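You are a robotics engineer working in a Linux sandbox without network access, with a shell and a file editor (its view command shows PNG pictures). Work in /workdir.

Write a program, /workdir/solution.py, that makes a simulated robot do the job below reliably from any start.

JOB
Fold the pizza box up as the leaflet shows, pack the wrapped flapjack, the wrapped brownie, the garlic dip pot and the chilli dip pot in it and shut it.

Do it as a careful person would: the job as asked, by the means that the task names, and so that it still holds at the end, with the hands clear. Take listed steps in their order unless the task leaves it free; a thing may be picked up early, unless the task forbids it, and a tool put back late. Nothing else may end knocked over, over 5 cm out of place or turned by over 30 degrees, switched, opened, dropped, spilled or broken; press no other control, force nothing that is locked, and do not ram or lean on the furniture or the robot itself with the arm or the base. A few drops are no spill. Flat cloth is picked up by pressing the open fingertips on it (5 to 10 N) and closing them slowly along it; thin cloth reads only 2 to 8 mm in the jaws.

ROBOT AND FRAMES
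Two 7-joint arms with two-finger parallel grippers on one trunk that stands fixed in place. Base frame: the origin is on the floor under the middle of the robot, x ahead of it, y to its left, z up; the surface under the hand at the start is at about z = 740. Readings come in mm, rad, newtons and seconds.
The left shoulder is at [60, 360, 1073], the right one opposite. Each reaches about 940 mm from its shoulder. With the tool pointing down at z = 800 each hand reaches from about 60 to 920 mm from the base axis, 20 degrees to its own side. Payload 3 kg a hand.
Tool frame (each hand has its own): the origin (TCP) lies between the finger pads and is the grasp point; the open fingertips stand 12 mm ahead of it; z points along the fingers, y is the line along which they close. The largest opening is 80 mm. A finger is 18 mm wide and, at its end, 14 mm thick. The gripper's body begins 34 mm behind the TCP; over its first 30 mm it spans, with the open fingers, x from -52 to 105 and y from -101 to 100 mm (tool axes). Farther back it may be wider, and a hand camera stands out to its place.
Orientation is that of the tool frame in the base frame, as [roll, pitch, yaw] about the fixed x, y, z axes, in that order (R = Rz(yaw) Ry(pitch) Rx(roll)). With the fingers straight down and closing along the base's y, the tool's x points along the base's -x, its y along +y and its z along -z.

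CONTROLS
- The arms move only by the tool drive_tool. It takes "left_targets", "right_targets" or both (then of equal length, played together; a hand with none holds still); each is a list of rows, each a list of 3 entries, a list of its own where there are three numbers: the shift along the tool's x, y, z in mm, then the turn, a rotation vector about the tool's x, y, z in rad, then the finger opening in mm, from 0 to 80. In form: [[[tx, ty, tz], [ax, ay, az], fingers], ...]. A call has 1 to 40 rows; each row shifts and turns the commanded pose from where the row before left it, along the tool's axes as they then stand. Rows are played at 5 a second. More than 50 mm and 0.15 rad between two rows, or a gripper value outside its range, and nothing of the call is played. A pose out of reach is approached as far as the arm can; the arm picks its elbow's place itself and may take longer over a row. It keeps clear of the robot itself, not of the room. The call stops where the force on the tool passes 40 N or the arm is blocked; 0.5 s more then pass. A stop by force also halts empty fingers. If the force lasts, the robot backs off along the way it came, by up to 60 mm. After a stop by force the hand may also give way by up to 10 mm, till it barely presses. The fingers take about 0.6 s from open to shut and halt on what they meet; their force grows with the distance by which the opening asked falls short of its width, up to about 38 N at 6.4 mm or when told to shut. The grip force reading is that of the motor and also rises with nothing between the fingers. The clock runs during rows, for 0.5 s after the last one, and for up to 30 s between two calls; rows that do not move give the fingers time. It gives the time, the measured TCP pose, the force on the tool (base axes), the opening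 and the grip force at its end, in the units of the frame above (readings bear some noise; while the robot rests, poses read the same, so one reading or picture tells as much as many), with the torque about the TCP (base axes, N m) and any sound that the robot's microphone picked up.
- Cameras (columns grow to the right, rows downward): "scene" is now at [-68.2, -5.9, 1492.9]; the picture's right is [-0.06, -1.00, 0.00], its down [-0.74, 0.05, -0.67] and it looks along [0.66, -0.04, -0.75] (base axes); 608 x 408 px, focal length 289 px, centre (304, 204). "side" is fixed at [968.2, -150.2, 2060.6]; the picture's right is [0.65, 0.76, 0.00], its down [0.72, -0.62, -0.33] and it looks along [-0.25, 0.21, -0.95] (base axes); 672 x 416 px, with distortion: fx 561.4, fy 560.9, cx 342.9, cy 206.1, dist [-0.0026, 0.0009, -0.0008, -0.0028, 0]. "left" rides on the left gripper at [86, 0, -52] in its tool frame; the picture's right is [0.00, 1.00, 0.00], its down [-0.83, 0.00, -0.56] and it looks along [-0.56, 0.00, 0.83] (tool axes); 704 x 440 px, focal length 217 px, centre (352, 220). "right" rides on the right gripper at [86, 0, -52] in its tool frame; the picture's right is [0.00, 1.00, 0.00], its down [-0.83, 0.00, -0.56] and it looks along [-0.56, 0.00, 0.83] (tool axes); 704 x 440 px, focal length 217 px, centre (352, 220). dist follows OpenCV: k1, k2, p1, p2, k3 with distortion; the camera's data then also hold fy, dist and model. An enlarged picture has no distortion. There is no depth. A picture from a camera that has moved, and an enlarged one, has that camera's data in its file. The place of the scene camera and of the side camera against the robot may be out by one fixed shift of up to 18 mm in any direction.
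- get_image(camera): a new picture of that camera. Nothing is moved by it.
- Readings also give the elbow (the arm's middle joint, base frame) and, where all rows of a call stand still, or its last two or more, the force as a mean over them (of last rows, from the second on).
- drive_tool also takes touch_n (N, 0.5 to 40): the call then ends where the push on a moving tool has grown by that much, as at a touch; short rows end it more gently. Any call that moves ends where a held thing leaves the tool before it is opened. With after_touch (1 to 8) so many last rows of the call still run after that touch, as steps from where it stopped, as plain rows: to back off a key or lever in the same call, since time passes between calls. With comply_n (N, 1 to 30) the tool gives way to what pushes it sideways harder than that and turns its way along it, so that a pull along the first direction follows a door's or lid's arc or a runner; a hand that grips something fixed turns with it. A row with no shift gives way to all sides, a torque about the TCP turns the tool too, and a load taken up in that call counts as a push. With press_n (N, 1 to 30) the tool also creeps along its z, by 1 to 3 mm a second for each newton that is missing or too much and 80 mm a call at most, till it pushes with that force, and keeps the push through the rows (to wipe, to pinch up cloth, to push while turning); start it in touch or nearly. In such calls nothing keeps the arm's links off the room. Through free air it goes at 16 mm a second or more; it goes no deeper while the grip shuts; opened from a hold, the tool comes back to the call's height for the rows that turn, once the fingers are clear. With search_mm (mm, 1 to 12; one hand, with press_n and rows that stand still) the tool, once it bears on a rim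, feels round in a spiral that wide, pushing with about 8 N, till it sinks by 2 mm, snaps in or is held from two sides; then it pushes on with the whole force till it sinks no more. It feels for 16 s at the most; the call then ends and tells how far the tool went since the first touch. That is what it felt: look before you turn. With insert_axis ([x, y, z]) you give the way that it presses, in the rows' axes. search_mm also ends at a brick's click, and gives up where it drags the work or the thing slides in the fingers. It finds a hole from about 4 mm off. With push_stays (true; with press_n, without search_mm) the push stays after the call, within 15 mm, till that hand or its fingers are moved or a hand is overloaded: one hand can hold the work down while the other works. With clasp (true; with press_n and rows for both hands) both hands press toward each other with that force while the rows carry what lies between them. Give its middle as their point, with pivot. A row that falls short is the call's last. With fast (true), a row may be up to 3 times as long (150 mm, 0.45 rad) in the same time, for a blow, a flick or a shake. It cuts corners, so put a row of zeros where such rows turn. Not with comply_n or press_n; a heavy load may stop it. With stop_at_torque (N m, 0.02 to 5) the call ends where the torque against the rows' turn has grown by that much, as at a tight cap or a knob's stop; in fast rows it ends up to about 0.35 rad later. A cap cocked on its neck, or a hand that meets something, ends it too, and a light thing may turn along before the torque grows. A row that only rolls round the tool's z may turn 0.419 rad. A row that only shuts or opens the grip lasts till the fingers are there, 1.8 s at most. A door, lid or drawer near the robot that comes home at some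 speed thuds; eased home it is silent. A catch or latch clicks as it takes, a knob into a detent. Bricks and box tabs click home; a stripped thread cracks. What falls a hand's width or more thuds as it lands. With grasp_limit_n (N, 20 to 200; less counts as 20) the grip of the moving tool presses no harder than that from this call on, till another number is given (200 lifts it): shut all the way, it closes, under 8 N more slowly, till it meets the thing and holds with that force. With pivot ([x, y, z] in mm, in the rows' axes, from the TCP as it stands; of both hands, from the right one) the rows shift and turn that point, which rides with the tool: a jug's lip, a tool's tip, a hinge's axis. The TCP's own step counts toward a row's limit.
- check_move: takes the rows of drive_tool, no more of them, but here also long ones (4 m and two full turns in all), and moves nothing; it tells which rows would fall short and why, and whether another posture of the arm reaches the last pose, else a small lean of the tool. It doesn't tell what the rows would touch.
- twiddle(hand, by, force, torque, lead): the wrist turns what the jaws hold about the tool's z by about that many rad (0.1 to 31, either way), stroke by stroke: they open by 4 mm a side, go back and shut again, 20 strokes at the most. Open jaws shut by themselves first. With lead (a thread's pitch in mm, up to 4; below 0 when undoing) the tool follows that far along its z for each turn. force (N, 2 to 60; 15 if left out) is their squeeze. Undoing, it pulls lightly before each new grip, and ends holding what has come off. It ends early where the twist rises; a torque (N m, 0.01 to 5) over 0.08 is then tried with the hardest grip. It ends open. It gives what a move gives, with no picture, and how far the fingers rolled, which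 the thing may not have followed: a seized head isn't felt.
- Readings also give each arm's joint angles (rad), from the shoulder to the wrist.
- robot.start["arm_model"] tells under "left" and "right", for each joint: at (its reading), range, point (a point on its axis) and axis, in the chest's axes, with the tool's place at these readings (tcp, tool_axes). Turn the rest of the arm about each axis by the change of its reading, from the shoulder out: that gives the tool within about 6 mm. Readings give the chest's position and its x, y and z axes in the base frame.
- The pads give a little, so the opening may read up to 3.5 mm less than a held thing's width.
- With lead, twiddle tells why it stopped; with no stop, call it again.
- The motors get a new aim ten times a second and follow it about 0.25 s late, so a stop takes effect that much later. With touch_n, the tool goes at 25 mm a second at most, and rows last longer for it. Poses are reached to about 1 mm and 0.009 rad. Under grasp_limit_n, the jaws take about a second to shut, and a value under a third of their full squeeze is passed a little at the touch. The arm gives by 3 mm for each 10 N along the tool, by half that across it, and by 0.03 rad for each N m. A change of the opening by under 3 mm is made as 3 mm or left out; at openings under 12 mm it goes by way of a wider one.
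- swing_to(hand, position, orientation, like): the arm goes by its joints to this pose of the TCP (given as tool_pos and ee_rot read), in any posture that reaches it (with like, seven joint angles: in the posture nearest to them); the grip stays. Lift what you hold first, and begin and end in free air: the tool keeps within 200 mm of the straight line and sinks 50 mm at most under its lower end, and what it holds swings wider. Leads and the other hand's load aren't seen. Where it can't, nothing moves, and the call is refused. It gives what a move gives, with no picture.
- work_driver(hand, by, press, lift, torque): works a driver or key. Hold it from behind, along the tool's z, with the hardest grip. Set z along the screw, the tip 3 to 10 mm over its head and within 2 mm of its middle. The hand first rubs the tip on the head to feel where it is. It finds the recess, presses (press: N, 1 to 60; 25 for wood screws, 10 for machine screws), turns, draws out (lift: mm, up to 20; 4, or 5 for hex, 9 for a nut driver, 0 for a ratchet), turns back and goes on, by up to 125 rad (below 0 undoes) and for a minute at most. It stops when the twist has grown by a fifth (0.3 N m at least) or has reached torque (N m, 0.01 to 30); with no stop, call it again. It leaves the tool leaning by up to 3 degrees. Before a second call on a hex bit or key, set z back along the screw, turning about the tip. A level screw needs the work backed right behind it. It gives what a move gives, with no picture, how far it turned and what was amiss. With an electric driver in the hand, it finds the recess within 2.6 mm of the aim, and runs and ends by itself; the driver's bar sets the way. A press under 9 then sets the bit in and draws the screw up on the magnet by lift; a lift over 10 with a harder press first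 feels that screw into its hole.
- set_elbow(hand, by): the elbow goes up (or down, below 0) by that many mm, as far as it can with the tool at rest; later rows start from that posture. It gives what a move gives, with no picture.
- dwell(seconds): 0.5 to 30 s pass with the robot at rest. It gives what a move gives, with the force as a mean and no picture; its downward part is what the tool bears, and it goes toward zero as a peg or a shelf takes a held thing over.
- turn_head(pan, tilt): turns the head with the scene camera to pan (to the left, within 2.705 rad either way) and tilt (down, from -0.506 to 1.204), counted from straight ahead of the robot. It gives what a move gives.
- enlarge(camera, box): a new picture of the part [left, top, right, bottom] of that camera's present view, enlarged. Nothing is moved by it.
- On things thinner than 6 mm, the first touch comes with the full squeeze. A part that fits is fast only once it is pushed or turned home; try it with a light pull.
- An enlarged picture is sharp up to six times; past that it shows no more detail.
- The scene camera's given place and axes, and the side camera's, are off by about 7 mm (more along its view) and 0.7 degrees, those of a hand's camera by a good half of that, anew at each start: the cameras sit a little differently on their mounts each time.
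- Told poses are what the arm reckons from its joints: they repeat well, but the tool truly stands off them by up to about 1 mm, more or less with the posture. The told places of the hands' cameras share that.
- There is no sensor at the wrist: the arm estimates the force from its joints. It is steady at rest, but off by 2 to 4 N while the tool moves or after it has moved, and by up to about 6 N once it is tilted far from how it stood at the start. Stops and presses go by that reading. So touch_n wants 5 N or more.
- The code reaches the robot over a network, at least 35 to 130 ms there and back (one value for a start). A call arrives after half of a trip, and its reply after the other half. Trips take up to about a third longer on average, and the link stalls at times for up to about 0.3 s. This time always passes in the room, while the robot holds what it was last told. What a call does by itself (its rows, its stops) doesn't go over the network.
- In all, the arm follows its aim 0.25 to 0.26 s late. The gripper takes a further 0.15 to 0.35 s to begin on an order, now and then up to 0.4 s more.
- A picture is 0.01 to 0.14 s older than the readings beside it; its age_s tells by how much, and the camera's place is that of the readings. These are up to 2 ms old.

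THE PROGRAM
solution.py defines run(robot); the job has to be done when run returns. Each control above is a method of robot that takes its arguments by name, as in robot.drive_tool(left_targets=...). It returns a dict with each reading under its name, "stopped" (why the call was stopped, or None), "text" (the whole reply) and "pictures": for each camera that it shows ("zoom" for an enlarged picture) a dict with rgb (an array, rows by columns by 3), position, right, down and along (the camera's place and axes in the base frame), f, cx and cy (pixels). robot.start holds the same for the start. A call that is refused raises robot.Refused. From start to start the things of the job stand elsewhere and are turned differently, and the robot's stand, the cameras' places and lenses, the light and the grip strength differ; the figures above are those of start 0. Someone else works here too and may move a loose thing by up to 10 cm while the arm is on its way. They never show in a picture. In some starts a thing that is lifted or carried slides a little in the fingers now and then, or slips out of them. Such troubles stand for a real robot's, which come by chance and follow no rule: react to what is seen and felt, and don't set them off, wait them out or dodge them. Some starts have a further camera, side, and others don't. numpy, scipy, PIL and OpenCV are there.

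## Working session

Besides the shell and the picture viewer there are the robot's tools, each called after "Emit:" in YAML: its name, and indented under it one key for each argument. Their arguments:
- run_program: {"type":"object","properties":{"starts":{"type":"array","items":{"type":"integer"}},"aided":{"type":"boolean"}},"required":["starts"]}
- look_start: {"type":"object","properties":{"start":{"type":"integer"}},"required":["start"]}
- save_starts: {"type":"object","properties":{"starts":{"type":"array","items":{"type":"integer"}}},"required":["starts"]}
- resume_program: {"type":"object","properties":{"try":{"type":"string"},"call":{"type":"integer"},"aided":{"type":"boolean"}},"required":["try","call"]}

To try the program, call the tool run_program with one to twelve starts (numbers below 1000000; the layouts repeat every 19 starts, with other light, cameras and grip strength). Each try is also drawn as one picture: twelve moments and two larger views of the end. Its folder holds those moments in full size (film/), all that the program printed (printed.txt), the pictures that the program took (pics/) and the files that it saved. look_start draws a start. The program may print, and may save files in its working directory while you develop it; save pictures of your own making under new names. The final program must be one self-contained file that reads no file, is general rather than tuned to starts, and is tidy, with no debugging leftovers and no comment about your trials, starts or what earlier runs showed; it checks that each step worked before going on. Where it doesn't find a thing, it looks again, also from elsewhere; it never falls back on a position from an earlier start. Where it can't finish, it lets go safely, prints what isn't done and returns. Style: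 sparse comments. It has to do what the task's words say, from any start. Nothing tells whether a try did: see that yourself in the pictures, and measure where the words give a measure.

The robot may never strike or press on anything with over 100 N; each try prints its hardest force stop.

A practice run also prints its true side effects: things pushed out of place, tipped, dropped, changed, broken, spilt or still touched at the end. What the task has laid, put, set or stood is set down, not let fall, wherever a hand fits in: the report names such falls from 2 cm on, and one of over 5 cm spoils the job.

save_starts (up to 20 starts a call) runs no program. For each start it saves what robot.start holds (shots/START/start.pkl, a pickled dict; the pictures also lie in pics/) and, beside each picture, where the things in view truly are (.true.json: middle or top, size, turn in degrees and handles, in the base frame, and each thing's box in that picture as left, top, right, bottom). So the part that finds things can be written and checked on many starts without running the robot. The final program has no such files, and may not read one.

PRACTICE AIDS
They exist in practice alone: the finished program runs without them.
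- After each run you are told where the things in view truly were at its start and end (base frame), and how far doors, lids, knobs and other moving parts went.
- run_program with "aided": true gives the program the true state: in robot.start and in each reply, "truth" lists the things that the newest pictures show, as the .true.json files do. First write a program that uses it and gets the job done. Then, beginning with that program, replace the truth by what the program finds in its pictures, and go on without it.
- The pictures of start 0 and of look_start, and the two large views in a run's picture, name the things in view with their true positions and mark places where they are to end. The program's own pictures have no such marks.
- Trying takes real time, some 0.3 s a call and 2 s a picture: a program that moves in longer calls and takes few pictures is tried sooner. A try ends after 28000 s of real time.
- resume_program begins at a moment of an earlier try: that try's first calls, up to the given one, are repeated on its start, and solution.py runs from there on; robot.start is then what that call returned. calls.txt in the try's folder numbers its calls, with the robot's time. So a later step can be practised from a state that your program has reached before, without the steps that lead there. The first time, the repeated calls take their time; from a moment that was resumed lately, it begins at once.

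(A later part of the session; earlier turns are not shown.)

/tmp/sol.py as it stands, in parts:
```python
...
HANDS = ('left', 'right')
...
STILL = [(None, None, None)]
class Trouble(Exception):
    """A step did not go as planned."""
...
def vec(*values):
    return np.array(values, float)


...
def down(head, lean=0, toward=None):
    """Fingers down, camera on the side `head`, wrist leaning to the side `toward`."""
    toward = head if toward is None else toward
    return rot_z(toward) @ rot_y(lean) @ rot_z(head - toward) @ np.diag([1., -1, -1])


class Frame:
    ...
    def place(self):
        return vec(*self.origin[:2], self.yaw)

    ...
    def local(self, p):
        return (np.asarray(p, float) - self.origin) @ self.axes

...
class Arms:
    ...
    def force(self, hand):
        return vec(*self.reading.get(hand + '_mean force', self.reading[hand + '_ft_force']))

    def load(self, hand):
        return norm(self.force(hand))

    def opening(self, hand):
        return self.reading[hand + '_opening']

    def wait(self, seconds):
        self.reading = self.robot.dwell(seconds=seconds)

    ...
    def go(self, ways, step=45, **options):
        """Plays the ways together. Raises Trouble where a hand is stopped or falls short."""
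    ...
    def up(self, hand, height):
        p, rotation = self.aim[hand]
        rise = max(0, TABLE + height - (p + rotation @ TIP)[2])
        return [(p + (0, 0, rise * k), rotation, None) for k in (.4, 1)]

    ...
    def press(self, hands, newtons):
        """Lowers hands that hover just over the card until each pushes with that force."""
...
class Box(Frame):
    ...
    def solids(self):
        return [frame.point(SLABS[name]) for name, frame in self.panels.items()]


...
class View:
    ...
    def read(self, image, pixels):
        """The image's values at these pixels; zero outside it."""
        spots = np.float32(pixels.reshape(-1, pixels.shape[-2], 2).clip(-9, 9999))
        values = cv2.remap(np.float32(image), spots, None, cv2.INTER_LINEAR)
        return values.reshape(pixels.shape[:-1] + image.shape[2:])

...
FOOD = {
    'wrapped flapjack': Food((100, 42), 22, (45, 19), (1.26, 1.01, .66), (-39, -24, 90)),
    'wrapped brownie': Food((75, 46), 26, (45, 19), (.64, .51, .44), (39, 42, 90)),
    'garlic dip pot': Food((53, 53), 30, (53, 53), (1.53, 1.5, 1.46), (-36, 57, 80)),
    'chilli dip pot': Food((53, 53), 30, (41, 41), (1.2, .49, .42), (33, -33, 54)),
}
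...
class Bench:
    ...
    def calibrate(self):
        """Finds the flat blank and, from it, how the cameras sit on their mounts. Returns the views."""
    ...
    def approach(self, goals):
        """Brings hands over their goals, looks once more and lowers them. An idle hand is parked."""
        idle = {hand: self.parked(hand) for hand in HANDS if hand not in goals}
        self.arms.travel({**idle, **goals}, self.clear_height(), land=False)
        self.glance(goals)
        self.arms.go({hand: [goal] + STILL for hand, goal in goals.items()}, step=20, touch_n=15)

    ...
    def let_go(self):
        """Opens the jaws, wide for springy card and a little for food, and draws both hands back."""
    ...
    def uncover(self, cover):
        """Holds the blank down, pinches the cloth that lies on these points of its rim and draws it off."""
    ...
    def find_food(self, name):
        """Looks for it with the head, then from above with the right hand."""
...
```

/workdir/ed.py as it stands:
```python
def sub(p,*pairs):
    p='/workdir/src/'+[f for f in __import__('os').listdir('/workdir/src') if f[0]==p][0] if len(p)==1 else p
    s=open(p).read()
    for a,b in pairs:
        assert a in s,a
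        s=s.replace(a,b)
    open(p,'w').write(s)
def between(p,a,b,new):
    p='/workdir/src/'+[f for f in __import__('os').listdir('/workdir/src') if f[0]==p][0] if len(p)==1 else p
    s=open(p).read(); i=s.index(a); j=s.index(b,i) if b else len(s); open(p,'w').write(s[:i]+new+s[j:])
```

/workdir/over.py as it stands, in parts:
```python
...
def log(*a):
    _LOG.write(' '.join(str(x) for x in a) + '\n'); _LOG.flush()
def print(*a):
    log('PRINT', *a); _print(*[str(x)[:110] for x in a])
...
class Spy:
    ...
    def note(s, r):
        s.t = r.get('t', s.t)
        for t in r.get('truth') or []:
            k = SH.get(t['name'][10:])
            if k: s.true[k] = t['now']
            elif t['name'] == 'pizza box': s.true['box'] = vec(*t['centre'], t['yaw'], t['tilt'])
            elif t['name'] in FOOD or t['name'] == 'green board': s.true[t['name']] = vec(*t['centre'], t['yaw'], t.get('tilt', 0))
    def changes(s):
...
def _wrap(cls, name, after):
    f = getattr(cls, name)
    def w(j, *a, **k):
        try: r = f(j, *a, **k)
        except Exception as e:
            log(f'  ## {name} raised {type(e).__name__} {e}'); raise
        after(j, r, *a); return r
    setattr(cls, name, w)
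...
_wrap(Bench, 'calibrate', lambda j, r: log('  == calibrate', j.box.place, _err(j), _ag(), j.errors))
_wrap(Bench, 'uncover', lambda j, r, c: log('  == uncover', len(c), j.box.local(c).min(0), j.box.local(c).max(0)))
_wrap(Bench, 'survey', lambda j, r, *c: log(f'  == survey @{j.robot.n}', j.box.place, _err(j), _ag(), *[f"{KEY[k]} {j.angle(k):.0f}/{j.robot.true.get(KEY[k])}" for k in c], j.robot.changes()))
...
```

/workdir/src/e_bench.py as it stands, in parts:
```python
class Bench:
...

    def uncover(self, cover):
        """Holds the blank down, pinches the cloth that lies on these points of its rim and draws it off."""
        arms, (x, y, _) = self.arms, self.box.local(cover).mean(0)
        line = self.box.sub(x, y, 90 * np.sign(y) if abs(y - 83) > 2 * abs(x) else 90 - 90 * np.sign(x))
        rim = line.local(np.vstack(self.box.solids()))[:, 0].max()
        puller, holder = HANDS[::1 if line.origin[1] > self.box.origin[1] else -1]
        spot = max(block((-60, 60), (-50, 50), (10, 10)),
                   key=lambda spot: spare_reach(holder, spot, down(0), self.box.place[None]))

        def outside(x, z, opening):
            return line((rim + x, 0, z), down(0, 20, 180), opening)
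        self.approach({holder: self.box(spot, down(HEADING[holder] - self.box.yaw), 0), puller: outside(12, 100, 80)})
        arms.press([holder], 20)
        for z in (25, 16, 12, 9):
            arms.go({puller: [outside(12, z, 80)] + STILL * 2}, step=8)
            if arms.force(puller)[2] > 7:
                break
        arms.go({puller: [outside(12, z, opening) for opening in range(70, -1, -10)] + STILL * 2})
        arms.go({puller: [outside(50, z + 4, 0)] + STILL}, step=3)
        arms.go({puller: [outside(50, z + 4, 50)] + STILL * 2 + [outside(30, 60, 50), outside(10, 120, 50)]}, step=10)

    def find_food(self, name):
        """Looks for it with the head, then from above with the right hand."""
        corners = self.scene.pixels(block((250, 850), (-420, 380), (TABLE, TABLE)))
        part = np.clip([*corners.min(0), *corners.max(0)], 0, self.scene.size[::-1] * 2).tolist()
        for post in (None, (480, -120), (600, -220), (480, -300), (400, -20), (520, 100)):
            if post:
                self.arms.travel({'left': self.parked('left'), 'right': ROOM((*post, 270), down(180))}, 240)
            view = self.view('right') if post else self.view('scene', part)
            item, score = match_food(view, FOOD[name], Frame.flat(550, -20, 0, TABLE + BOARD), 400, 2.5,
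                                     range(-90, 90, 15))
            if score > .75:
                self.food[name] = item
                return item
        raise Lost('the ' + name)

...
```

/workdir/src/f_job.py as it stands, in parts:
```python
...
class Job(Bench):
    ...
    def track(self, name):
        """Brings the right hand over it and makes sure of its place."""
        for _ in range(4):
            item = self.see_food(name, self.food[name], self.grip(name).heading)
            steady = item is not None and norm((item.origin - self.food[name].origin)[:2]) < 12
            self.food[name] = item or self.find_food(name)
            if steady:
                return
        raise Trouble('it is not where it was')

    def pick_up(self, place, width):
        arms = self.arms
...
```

View /workdir/start0/pics/000_side.png

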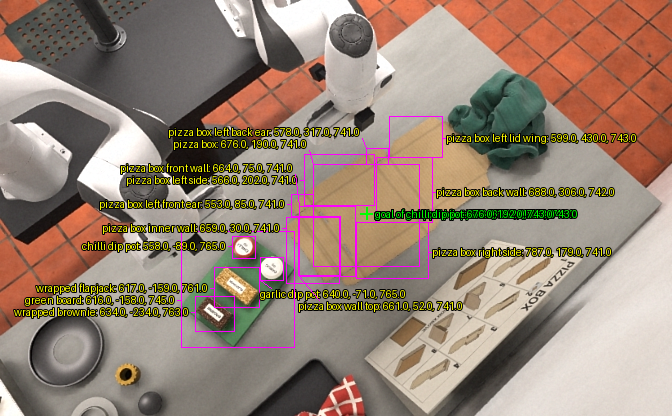

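```bash
cd /workdir && ls runs | tail -20; W=200 ./R 079*start19* 'hook' END | head -70
```

```text
074_start40
074_start41
074_start42
074_start43
074_start46
074_start47
074_start48
074_start49
074_start53
074_start54
074_start55
075_start0
076_start0
077_start0
079_start0
079_start19
079_start38
079_start57
079_start76
079_start95
{'hook': (180, 32), 'at': (-45, 340), 'z': 11, 'o': 80, 'dir': 0, 'rise': 0}
[1 4] travel:196 l[-45 340 100]F[1 -1 0]o80 r[-45 -83 16]F[0 1 0]o0g17 
[2 7] press:217 r[-44 -83 9]F[-3 -1 13]o0g17 
[3 8] press:223 r[-44 -83 9]F[-4 -1 17]o0g17 
[4 10] l[-45 339 12]F[0 -1 1]o80 (rF[-4 -1 16]) 
[5 13] l[-45 339 13]F[0 -1 2]o8g22 (rF[-3 0 16]) box=[678 190 742 -7 0]
[6 15] l[-45 344 15]F[0 -4 1]o8g22 (rF[-1 1 16]) 
 tee [728.0, 618.0, 785.0] {'corners': [[-78.0, 333.0, 12.0], [106.0, 363.0, 6.0], [110.0, 490.0, 9.0], [-97.0, 512.0, 65.0]], 'own_corners': [[-39.0, 329.0, 1.0], [-16.0, 366.0, 1.0], [54.0, 337.0, 3
[7 16] l[-44 349 15]F[0 -6 1]o7g21 (rF[-1 2 16]) 
 tee [728.0, 620.0, 785.0] {'corners': [[-78.0, 336.0, 1.0], [106.0, 363.0, 6.0], [117.0, 485.0, 19.0], [-95.0, 515.0, 65.0]], 'own_corners': [[-41.0, 333.0, 1.0], [-16.0, 366.0, 1.0], [54.0, 338.0, 3
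[8 18] l[-44 353 15]F[-1 -9 1]o7g21 (rF[0 3 15]) Fl=-1.9
 tee [729.0, 622.0, 785.0] {'corners': [[-78.0, 336.0, 1.0], [104.0, 363.0, 6.0], [118.0, 487.0, 18.0], [-96.0, 519.0, 65.0]], 'own_corners': [[-42.0, 335.0, 1.0], [-16.0, 366.0, 1.0], [54.0, 339.0, 3
[9 19] l[-44 357 15]F[1 -12 1]o7g22 (rF[1 5 14]) 
 tee [729.0, 624.0, 784.0] {'corners': [[-77.0, 337.0, 1.0], [105.0, 362.0, 6.0], [119.0, 487.0, 18.0], [-95.0, 521.0, 64.0]], 'own_corners': [[-42.0, 336.0, 1.0], [-16.0, 366.0, 1.0], [54.0, 339.0, 3
[10 20] l[-44 366 15]F[1 -8 1]o7g21 (rF[0 5 14]) box=[679 192 742 -7 0] Fl=-4.4
 tee [731.0, 629.0, 784.0] {'corners': [[-76.0, 336.0, 2.0], [104.0, 362.0, 7.0], [122.0, 490.0, 15.0], [-82.0, 538.0, 59.0]], 'own_corners': [[-42.0, 339.0, 3.0], [-14.0, 368.0, 2.0], [54.0, 341.0, 3
[11 21] (lF[1 -8 0]) r[-43 -80 9]F[-1 5 17]o0g17 
[12 23] l[-44 370 15]F[0 -13 2]o7g21 (rF[0 5 17]) 
 tee [731.0, 631.0, 784.0] {'corners': [[-75.0, 338.0, 2.0], [103.0, 363.0, 7.0], [122.0, 491.0, 14.0], [-90.0, 532.0, 61.0]], 'own_corners': [[-43.0, 339.0, 3.0], [-14.0, 368.0, 2.0], [53.0, 342.0, 3
[13 24] l[-43 374 15]F[0 -15 0]o7g21 (rF[-1 6 19]) STOP stopped in row 4 (right hand): the force on the tool passed its limit at 40 N (the readings are from ['stopped in row 4 (right hand): the force 
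PRINT stopped in row 4 (right hand): the force on the tool passed its limit at 40 N (the readings are from after the stop); the commanded pose is now the measured one
[15 27] let_go:818 l[-44 375 15]F[0 -1 0]o70 r[-41 -74 25]F[-2 9 20]o66 box=[678 169 742 -6 0] Fl=0.5
[16 29] let_go:822 l[-43 358 62]F[1 0 -1]o70 r[-43 -106 51]F[-2 2 -1]o71 box=[675 153 742 -6 0]
 tee [738.0, 634.0, 782.0] {'corners': [[-67.0, 359.0, 12.0], [121.0, 413.0, 7.0], [138.0, 544.0, 11.0], [-83.0, 569.0, 65.0]], 'own_corners': [[-28.0, 362.0, 1.0], [8.0, 403.0, 1.0], [73.0, 390.0, 33
END 28.6 cpu 0 {'box': array([675., 153., 742., -6., 0.]), 'wrapped flapjack': array([617., -159., 761., -167., 0.]), 'wrapped brownie': array([633., -234., 763., -167., 0.]), 'garlic dip pot': array(
```

```bash
cd /workdir && for s in 0 38 57 76 95; do echo "--- $s"; W=130 ./R 079_start$s 'hook' END | grep -v '^ tee' | grep -v '^END' | sed 's/stopped in row.*//' | head -18; grep 'tee' runs/079_start$s/log.txt | tail -1 | cut -c1-260; done
```

```text
--- 0
{'hook': (270, 20), 'at': (-45, 340), 'z': 11, 'o': 80, 'dir': 0, 'rise': 0}
[1 4] travel:196 l[-44 340 100]F[-1 0 1]o80 r[-45 -86 10]F[-1 1 2]o0g29 
[2 7] press:217 r[-45 -86 6]F[-4 -3 14]o0g28 
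[3 8] press:223 r[-44 -86 6]F[-5 -2 19]o0g29 
[4 10] l[-45 339 12]F[0 0 2]o80 (rF[-5 -2 19]) 
[5 18] l[-45 339 13]F[-1 0 3]o7g22 (rF[-5 -2 19]) box=[678 190 742 -7 0]
[6 20] l[-45 344 15]F[-1 -2 5]o7g21 (rF[-5 -1 18]) 
[7 21] l[-45 350 14]F[-2 -4 3]o7g21 (rF[-5 -1 18]) 
[8 23] l[-45 355 15]F[-1 -8 2]o6g21 (rF[-4 0 18]) 
[9 24] l[-44 359 15]F[-2 -8 3]o6g21 (rF[-3 2 17]) 
[10 26] l[-44 364 14]F[-1 -12 3]o6g21 (rF[-2 5 16]) box=[679 192 742 -7 0] Fl=-3.2
[11 27] l[-44 369 14]F[-1 -12 4]o6g21 (rF[-1 6 16]) 
[12 28] l[-44 379 15]F[0 -7 3]o6g20 (rF[0 7 15]) box=[680 202 742 -7 0]
[13 30] l[-43 381 15]F[-2 -2 1]o6g20 STOP 
PRINT 
[15 32] let_go:818 l[-43 380 15]F[-3 0 1]o70 r[-43 -81 7]F[0 1 2]o70 box=[678 203 742 -8 0]
[16 34] let_go:822 l[-43 364 62]F[1 1 2]o70 r[-43 -99 52]F[1 2 0]o70 
   tee [740.0, 643.0, 782.0] {'corners': [[-85.0, 351.0, 7.0], [101.0, 361.0, 7.0], [126.0, 496.0, 9.0], [-81.0, 544.0, 52.0]], 'own_corners': [[-38.0, 339.0, 1.0], [-6.0, 367.0, 2.0], [57.0, 344.0, 31.0], [35.0, 336.0, 9.0]]}
--- 38
{'hook': (270, 20), 'at': (-45, 362), 'z': 7, 'o': 80, 'dir': 0, 'rise': 0}
[1 4] travel:196 l[-45 362 100]F[-2 0 0]o80 r[-45 -86 11]F[0 1 0]o0g17 
[2 7] press:217 r[-45 -85 6]F[-2 -3 12]o0g18 
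[3 8] press:223 r[-45 -85 6]F[-3 -4 16]o0g17 
[4 9] press:223 r[-44 -85 6]F[-5 -5 19]o0g17 
[5 12] l[-43 362 12]F[-3 -1 8]o80 (rF[-4 -5 19]) 
[6 16] l[-44 362 12]F[-3 1 10]o12g22 (rF[-2 -3 18]) box=[682 188 742 -9 0] Fl=-2.3
[7 18] l[-44 365 13]F[-2 -4 7]o11g21 (rF[-2 -1 18]) 
[8 19] l[-44 370 13]F[-1 -6 6]o11g20 (rF[-1 -1 18]) 
[9 21] l[-43 375 13]F[-1 -9 7]o11g20 (rF[-1 1 17]) 
[10 22] l[-42 379 13]F[-2 -12 7]o11g20 (rF[1 4 16]) box=[683 190 742 -9 0]
[11 24] l[-43 384 13]F[-1 -15 5]o11g19 (rF[1 7 14]) box=[683 192 742 -9 0]
[12 25] l[-42 387 13]F[-2 1 3]o10g20 STOP 
PRINT 
[14 27] let_go:818 l[-42 387 12]F[-2 0 1]o70 r[-43 -80 7]F[-1 0 0]o0 
[15 28] let_go:822 l[-42 369 59]F[-2 0 0]o70 r[-43 -98 53]F[1 1 -1]o0 
   tee [737.0, 639.0, 781.0] {'corners': [[-115.0, 513.0, 58.0], [-84.0, 322.0, 17.0], [106.0, 379.0, 6.0], [105.0, 505.0, 19.0]], 'own_corners': [[-30.0, 329.0, 2.0], [-23.0, 375.0, 1.0], [54.0, 349.0, 26.0], [12.0, 333.0, 10.0]]}
--- 57
{'hook': (180, 32), 'at': (-55, 350), 'z': 9, 'o': 60, 'dir': 10, 'rise': 0}
[1 4] travel:196 l[-55 350 100]F[-1 1 -1]o60 r[-46 -81 16]F[-2 1 1]o0g30 
[2 7] press:217 r[-45 -83 9]F[-4 1 10]o0g30 
[3 8] press:223 r[-45 -83 9]F[-7 -1 17]o0g30 
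[4 9] press:223 r[-45 -82 8]F[-7 -1 19]o0g30 
[5 12] l[-55 350 13]F[0 1 6]o60 (rF[-7 -1 19]) 
[6 16] l[-55 351 13]F[0 2 7]o11g37 (rF[-6 0 19]) 
[7 17] l[-56 355 14]F[0 -2 5]o10g36 (rF[-5 0 19]) box=[678 190 742 -6 0]
[8 19] l[-56 359 14]F[1 -4 4]o10g35 (rF[-5 0 19]) Fl=-2.1
[9 20] l[-57 364 14]F[1 -6 4]o10g35 (rF[-5 1 18]) 
[10 22] l[-58 368 14]F[0 -8 4]o10g35 (rF[-4 3 18]) Fl=-4.0
[11 23] l[-60 378 13]F[1 -5 3]o10g35 (rF[-2 4 18]) box=[678 192 742 -6 0] Fl=-1.5
[12 25] l[-61 382 13]F[-1 -6 4]o10g34 (rF[-2 5 18]) 
[13 26] l[-61 385 13]F[-1 -11 3]o10g34 (rF[-1 5 18]) Fl=-3.2
[14 28] l[-62 389 13]F[-1 -15 2]o10g34 (rF[-1 8 17]) box=[677 194 742 -6 0]
[15 29] l[-63 396 13]F[-1 -15 2]o10g33 (rF[-1 10 18]) STOP 
PRINT 
[17 31] let_go:818 l[-63 396 13]F[-1 1 0]o70 r[-44 -78 10]F[-1 1 2]o0 
   tee [740.0, 645.0, 781.0] {'corners': [[-86.0, 360.0, 5.0], [125.0, 369.0, 5.0], [143.0, 506.0, 11.0], [-70.0, 533.0, 52.0]], 'own_corners': [[-42.0, 331.0, 1.0], [4.0, 365.0, 1.0], [79.0, 346.0, 35.0], [46.0, 338.0, 7.0]]}
--- 76
{'hook': (270, 20), 'at': (-45, 355), 'z': 9, 'o': 80, 'dir': 0, 'rise': 0.5}
[1 4] travel:196 l[-45 355 100]F[2 -1 -2]o80 r[-45 -86 11]F[-1 0 0]o0g20 
[2 7] press:217 r[-44 -86 6]F[-4 -5 11]o0g20 
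[3 8] press:223 r[-44 -85 6]F[-6 -6 17]o0g20 
[4 10] l[-44 355 13]F[0 -2 5]o80 (rF[-5 -5 16]) 
[5 12] l[-43 355 14]F[-1 -1 6]o40 (rF[-6 -5 16]) STOP 
PRINT 
[7 14] let_go:818 l[-43 355 14]F[0 -2 1]o52 r[-44 -85 6]F[0 -2 0]o0g20 
[8 15] let_go:822 l[-44 338 59]F[1 -2 -2]o52 r[-44 -102 53]F[-1 1 0]o0g20 
   tee [728.0, 617.0, 784.0] {'corners': [[-89.0, 509.0, 64.0], [-85.0, 332.0, 4.0], [111.0, 360.0, 5.0], [107.0, 499.0, 7.0]], 'own_corners': [[-26.0, 326.0, 1.0], [-13.0, 363.0, 1.0], [61.0, 335.0, 33.0], [39.0, 333.0, 7.0]]}
--- 95
{'hook': (180, 32), 'at': (-30, 365), 'z': 7, 'o': 80, 'dir': 0, 'rise': 0}
[1 4] travel:196 l[-29 365 100]F[0 -1 1]o80 r[-45 -82 16]F[2 -1 1]o0g21 
[2 7] press:217 r[-45 -82 10]F[-2 -3 13]o0g21 
[3 8] press:223 r[-45 -82 10]F[-4 -4 18]o0g21 
[4 10] l[-28 364 13]F[-2 -2 11]o80 (rF[-2 -2 17]) Fl=-3.0
[5 15] l[-27 365 14]F[-1 -1 11]o9g27 (rF[0 -2 17]) box=[679 189 742 -7 0]
[6 16] l[-27 369 14]F[1 -3 6]o9g27 (rF[0 -2 17]) 
[7 18] l[-28 375 14]F[-1 -5 7]o9g26 (rF[0 -2 17]) 
[8 19] l[-27 380 14]F[-1 -6 7]o9g28 (rF[0 -2 17]) 
[9 20] l[-27 385 14]F[0 -7 7]o8g27 (rF[0 -2 17]) 
[10 22] l[-27 390 14]F[0 -10 6]o8g27 (rF[1 0 17]) 
[11 23] l[-28 397 14]F[0 -7 6]o8g26 (rF[1 0 17]) 
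[12 24] l[-28 403 14]F[-1 -7 5]o8g26 (rF[1 0 17]) 
[13 26] l[-27 408 14]F[-1 -9 6]o8g27 (rF[1 0 17]) 
[14 27] l[-27 413 14]F[0 -12 6]o8g27 (rF[1 1 17]) box=[679 191 742 -7 0]
[15 28] l[-28 419 14]F[-2 -10 6]o8g26 (rF[3 3 16]) 
[16 30] l[-27 424 14]F[-3 -12 6]o8g27 (rF[3 4 16]) box=[681 191 742 -8 0]
[17 31] l[-27 428 14]F[-2 -14 7]o8g27 (rF[4 6 16]) 
   tee [732.0, 668.0, 779.0] {'corners': [[-102.0, 555.0, 55.0], [-61.0, 319.0, 1.0], [119.0, 421.0, 4.0], [119.0, 543.0, 17.0]], 'own_corners': [[-24.0, 327.0, 2.0], [-14.0, 413.0, 1.0], [69.0, 388.0, 28.0], [41.0, 378.0, 8.0]]}
```

```bash
cd /workdir && cat ed.py && python3 - <<'EOF'
from ed import *
between('e', '    def uncover(self, cover):', '    def find_food(self, name):', '''    def uncover(self, cover, home):
        """Draws off the cloth that lies on these points of the blank's rim. Returns whether there was any.

        Both are first dragged back from `home`, so that the pull leaves the cloth near its old place.
        """
        arms, (x, y, _) = self.arms, self.box.local(cover).mean(0)
        outward = self.box.sub(0, 0, 90 * np.sign(y) if abs(y - 83) > 2 * abs(x) else 90 - 90 * np.sign(x))
        rim = outward.local(np.vstack(self.box.solids()))[:, 0].max()
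        along, across, _ = outward.local(cover).T
        line = outward.sub(0, np.clip(np.average(across, weights=(rim - along) ** 2), -75, 75))
        back = np.clip(35 - line.local(home)[0], 0, 70)
        puller, holder = HANDS[::1 if line.axes[1, 0] > 0 else -1]

        def pinching(x, z=15, opening=0):
            return line((rim - 9 + x, 0, z), down(0, 20, 180), opening)
        self.approach({holder: line((-50 - back, 0, 11), down(180, 18), 0), puller: pinching(0, 100, 80)})
        arms.go({puller: [pinching(0, 11, 80)] + STILL}, step=15)
        arms.go({puller: [pinching(0, 11)] + STILL * 2})
        if arms.opening(puller) < 1:
            self.let_go()
            return False
        arms.go({puller: [pinching(-back)] + STILL}, step=5)
        arms.press([holder], 28)
        for x in np.arange(6, 79, 6) - back:
            arms.go({puller: [pinching(x)] + STILL * 2}, step=3)
            if arms.load(puller) > 20:
                arms.wait(2)
                if arms.load(puller) > 20:
                    break
            if arms.force(holder)[2] < 25:
                arms.go({holder: [(arms.aim[holder][0] - (0, 0, 2), None, None)]})
        arms.go({puller: [(None, None, 60)] + STILL * 2})
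        arms.go({hand: arms.up(hand, 30) for hand in HANDS}, step=5)
        return True

''')
sub('f', ('''        for _ in range(4):
            cover = covered(self.calibrate(), self.box)
            if len(cover) < 25:
                break
            try:
                self.uncover(cover)
            except Trouble:
                self.let_go()
''', '''        cover, home = covered(self.calibrate(), self.box), self.box.origin
        for _ in range(5):
            try:
                if len(cover) < 8 or not self.uncover(cover, home):
                    break
            except Trouble as trouble:
                print(f'clearing the blank: {trouble}')
                self.let_go()
            cover = covered(self.calibrate(), self.box)
        else:
            raise Trouble('the blank does not come clear')
'''))
s=open('over.py').read()
s=s.replace("_wrap(Bench, 'uncover', lambda j, r, c: log('  == uncover', len(c), j.box.local(c).min(0), j.box.local(c).max(0)))",
"""_covered = covered
def covered(views, box):
    c = _covered(views, box); log('  == covered', len(c), *((box.local(c).min(0), box.local(c).max(0)) if len(c) else ())); return c""")
s=s.replace("""            elif t['name'] in FOOD or""","""            elif 't-shirt' in t['name']: s.true['tee'] = vec(*t['centre'])
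            elif t['name'] in FOOD or""")
open('over.py','w').write(s)
EOF
./build dev until='first side eased'
```

```text
def sub(p,*pairs):
    p='/workdir/src/'+[f for f in __import__('os').listdir('/workdir/src') if f[0]==p][0] if len(p)==1 else p
    s=open(p).read()
    for a,b in pairs:
        assert a in s,a
        s=s.replace(a,b)
    open(p,'w').write(s)
def between(p,a,b,new):
    p='/workdir/src/'+[f for f in __import__('os').listdir('/workdir/src') if f[0]==p][0] if len(p)==1 else p
    s=open(p).read(); i=s.index(a); j=s.index(b,i) if b else len(s); open(p,'w').write(s[:i]+new+s[j:])
```

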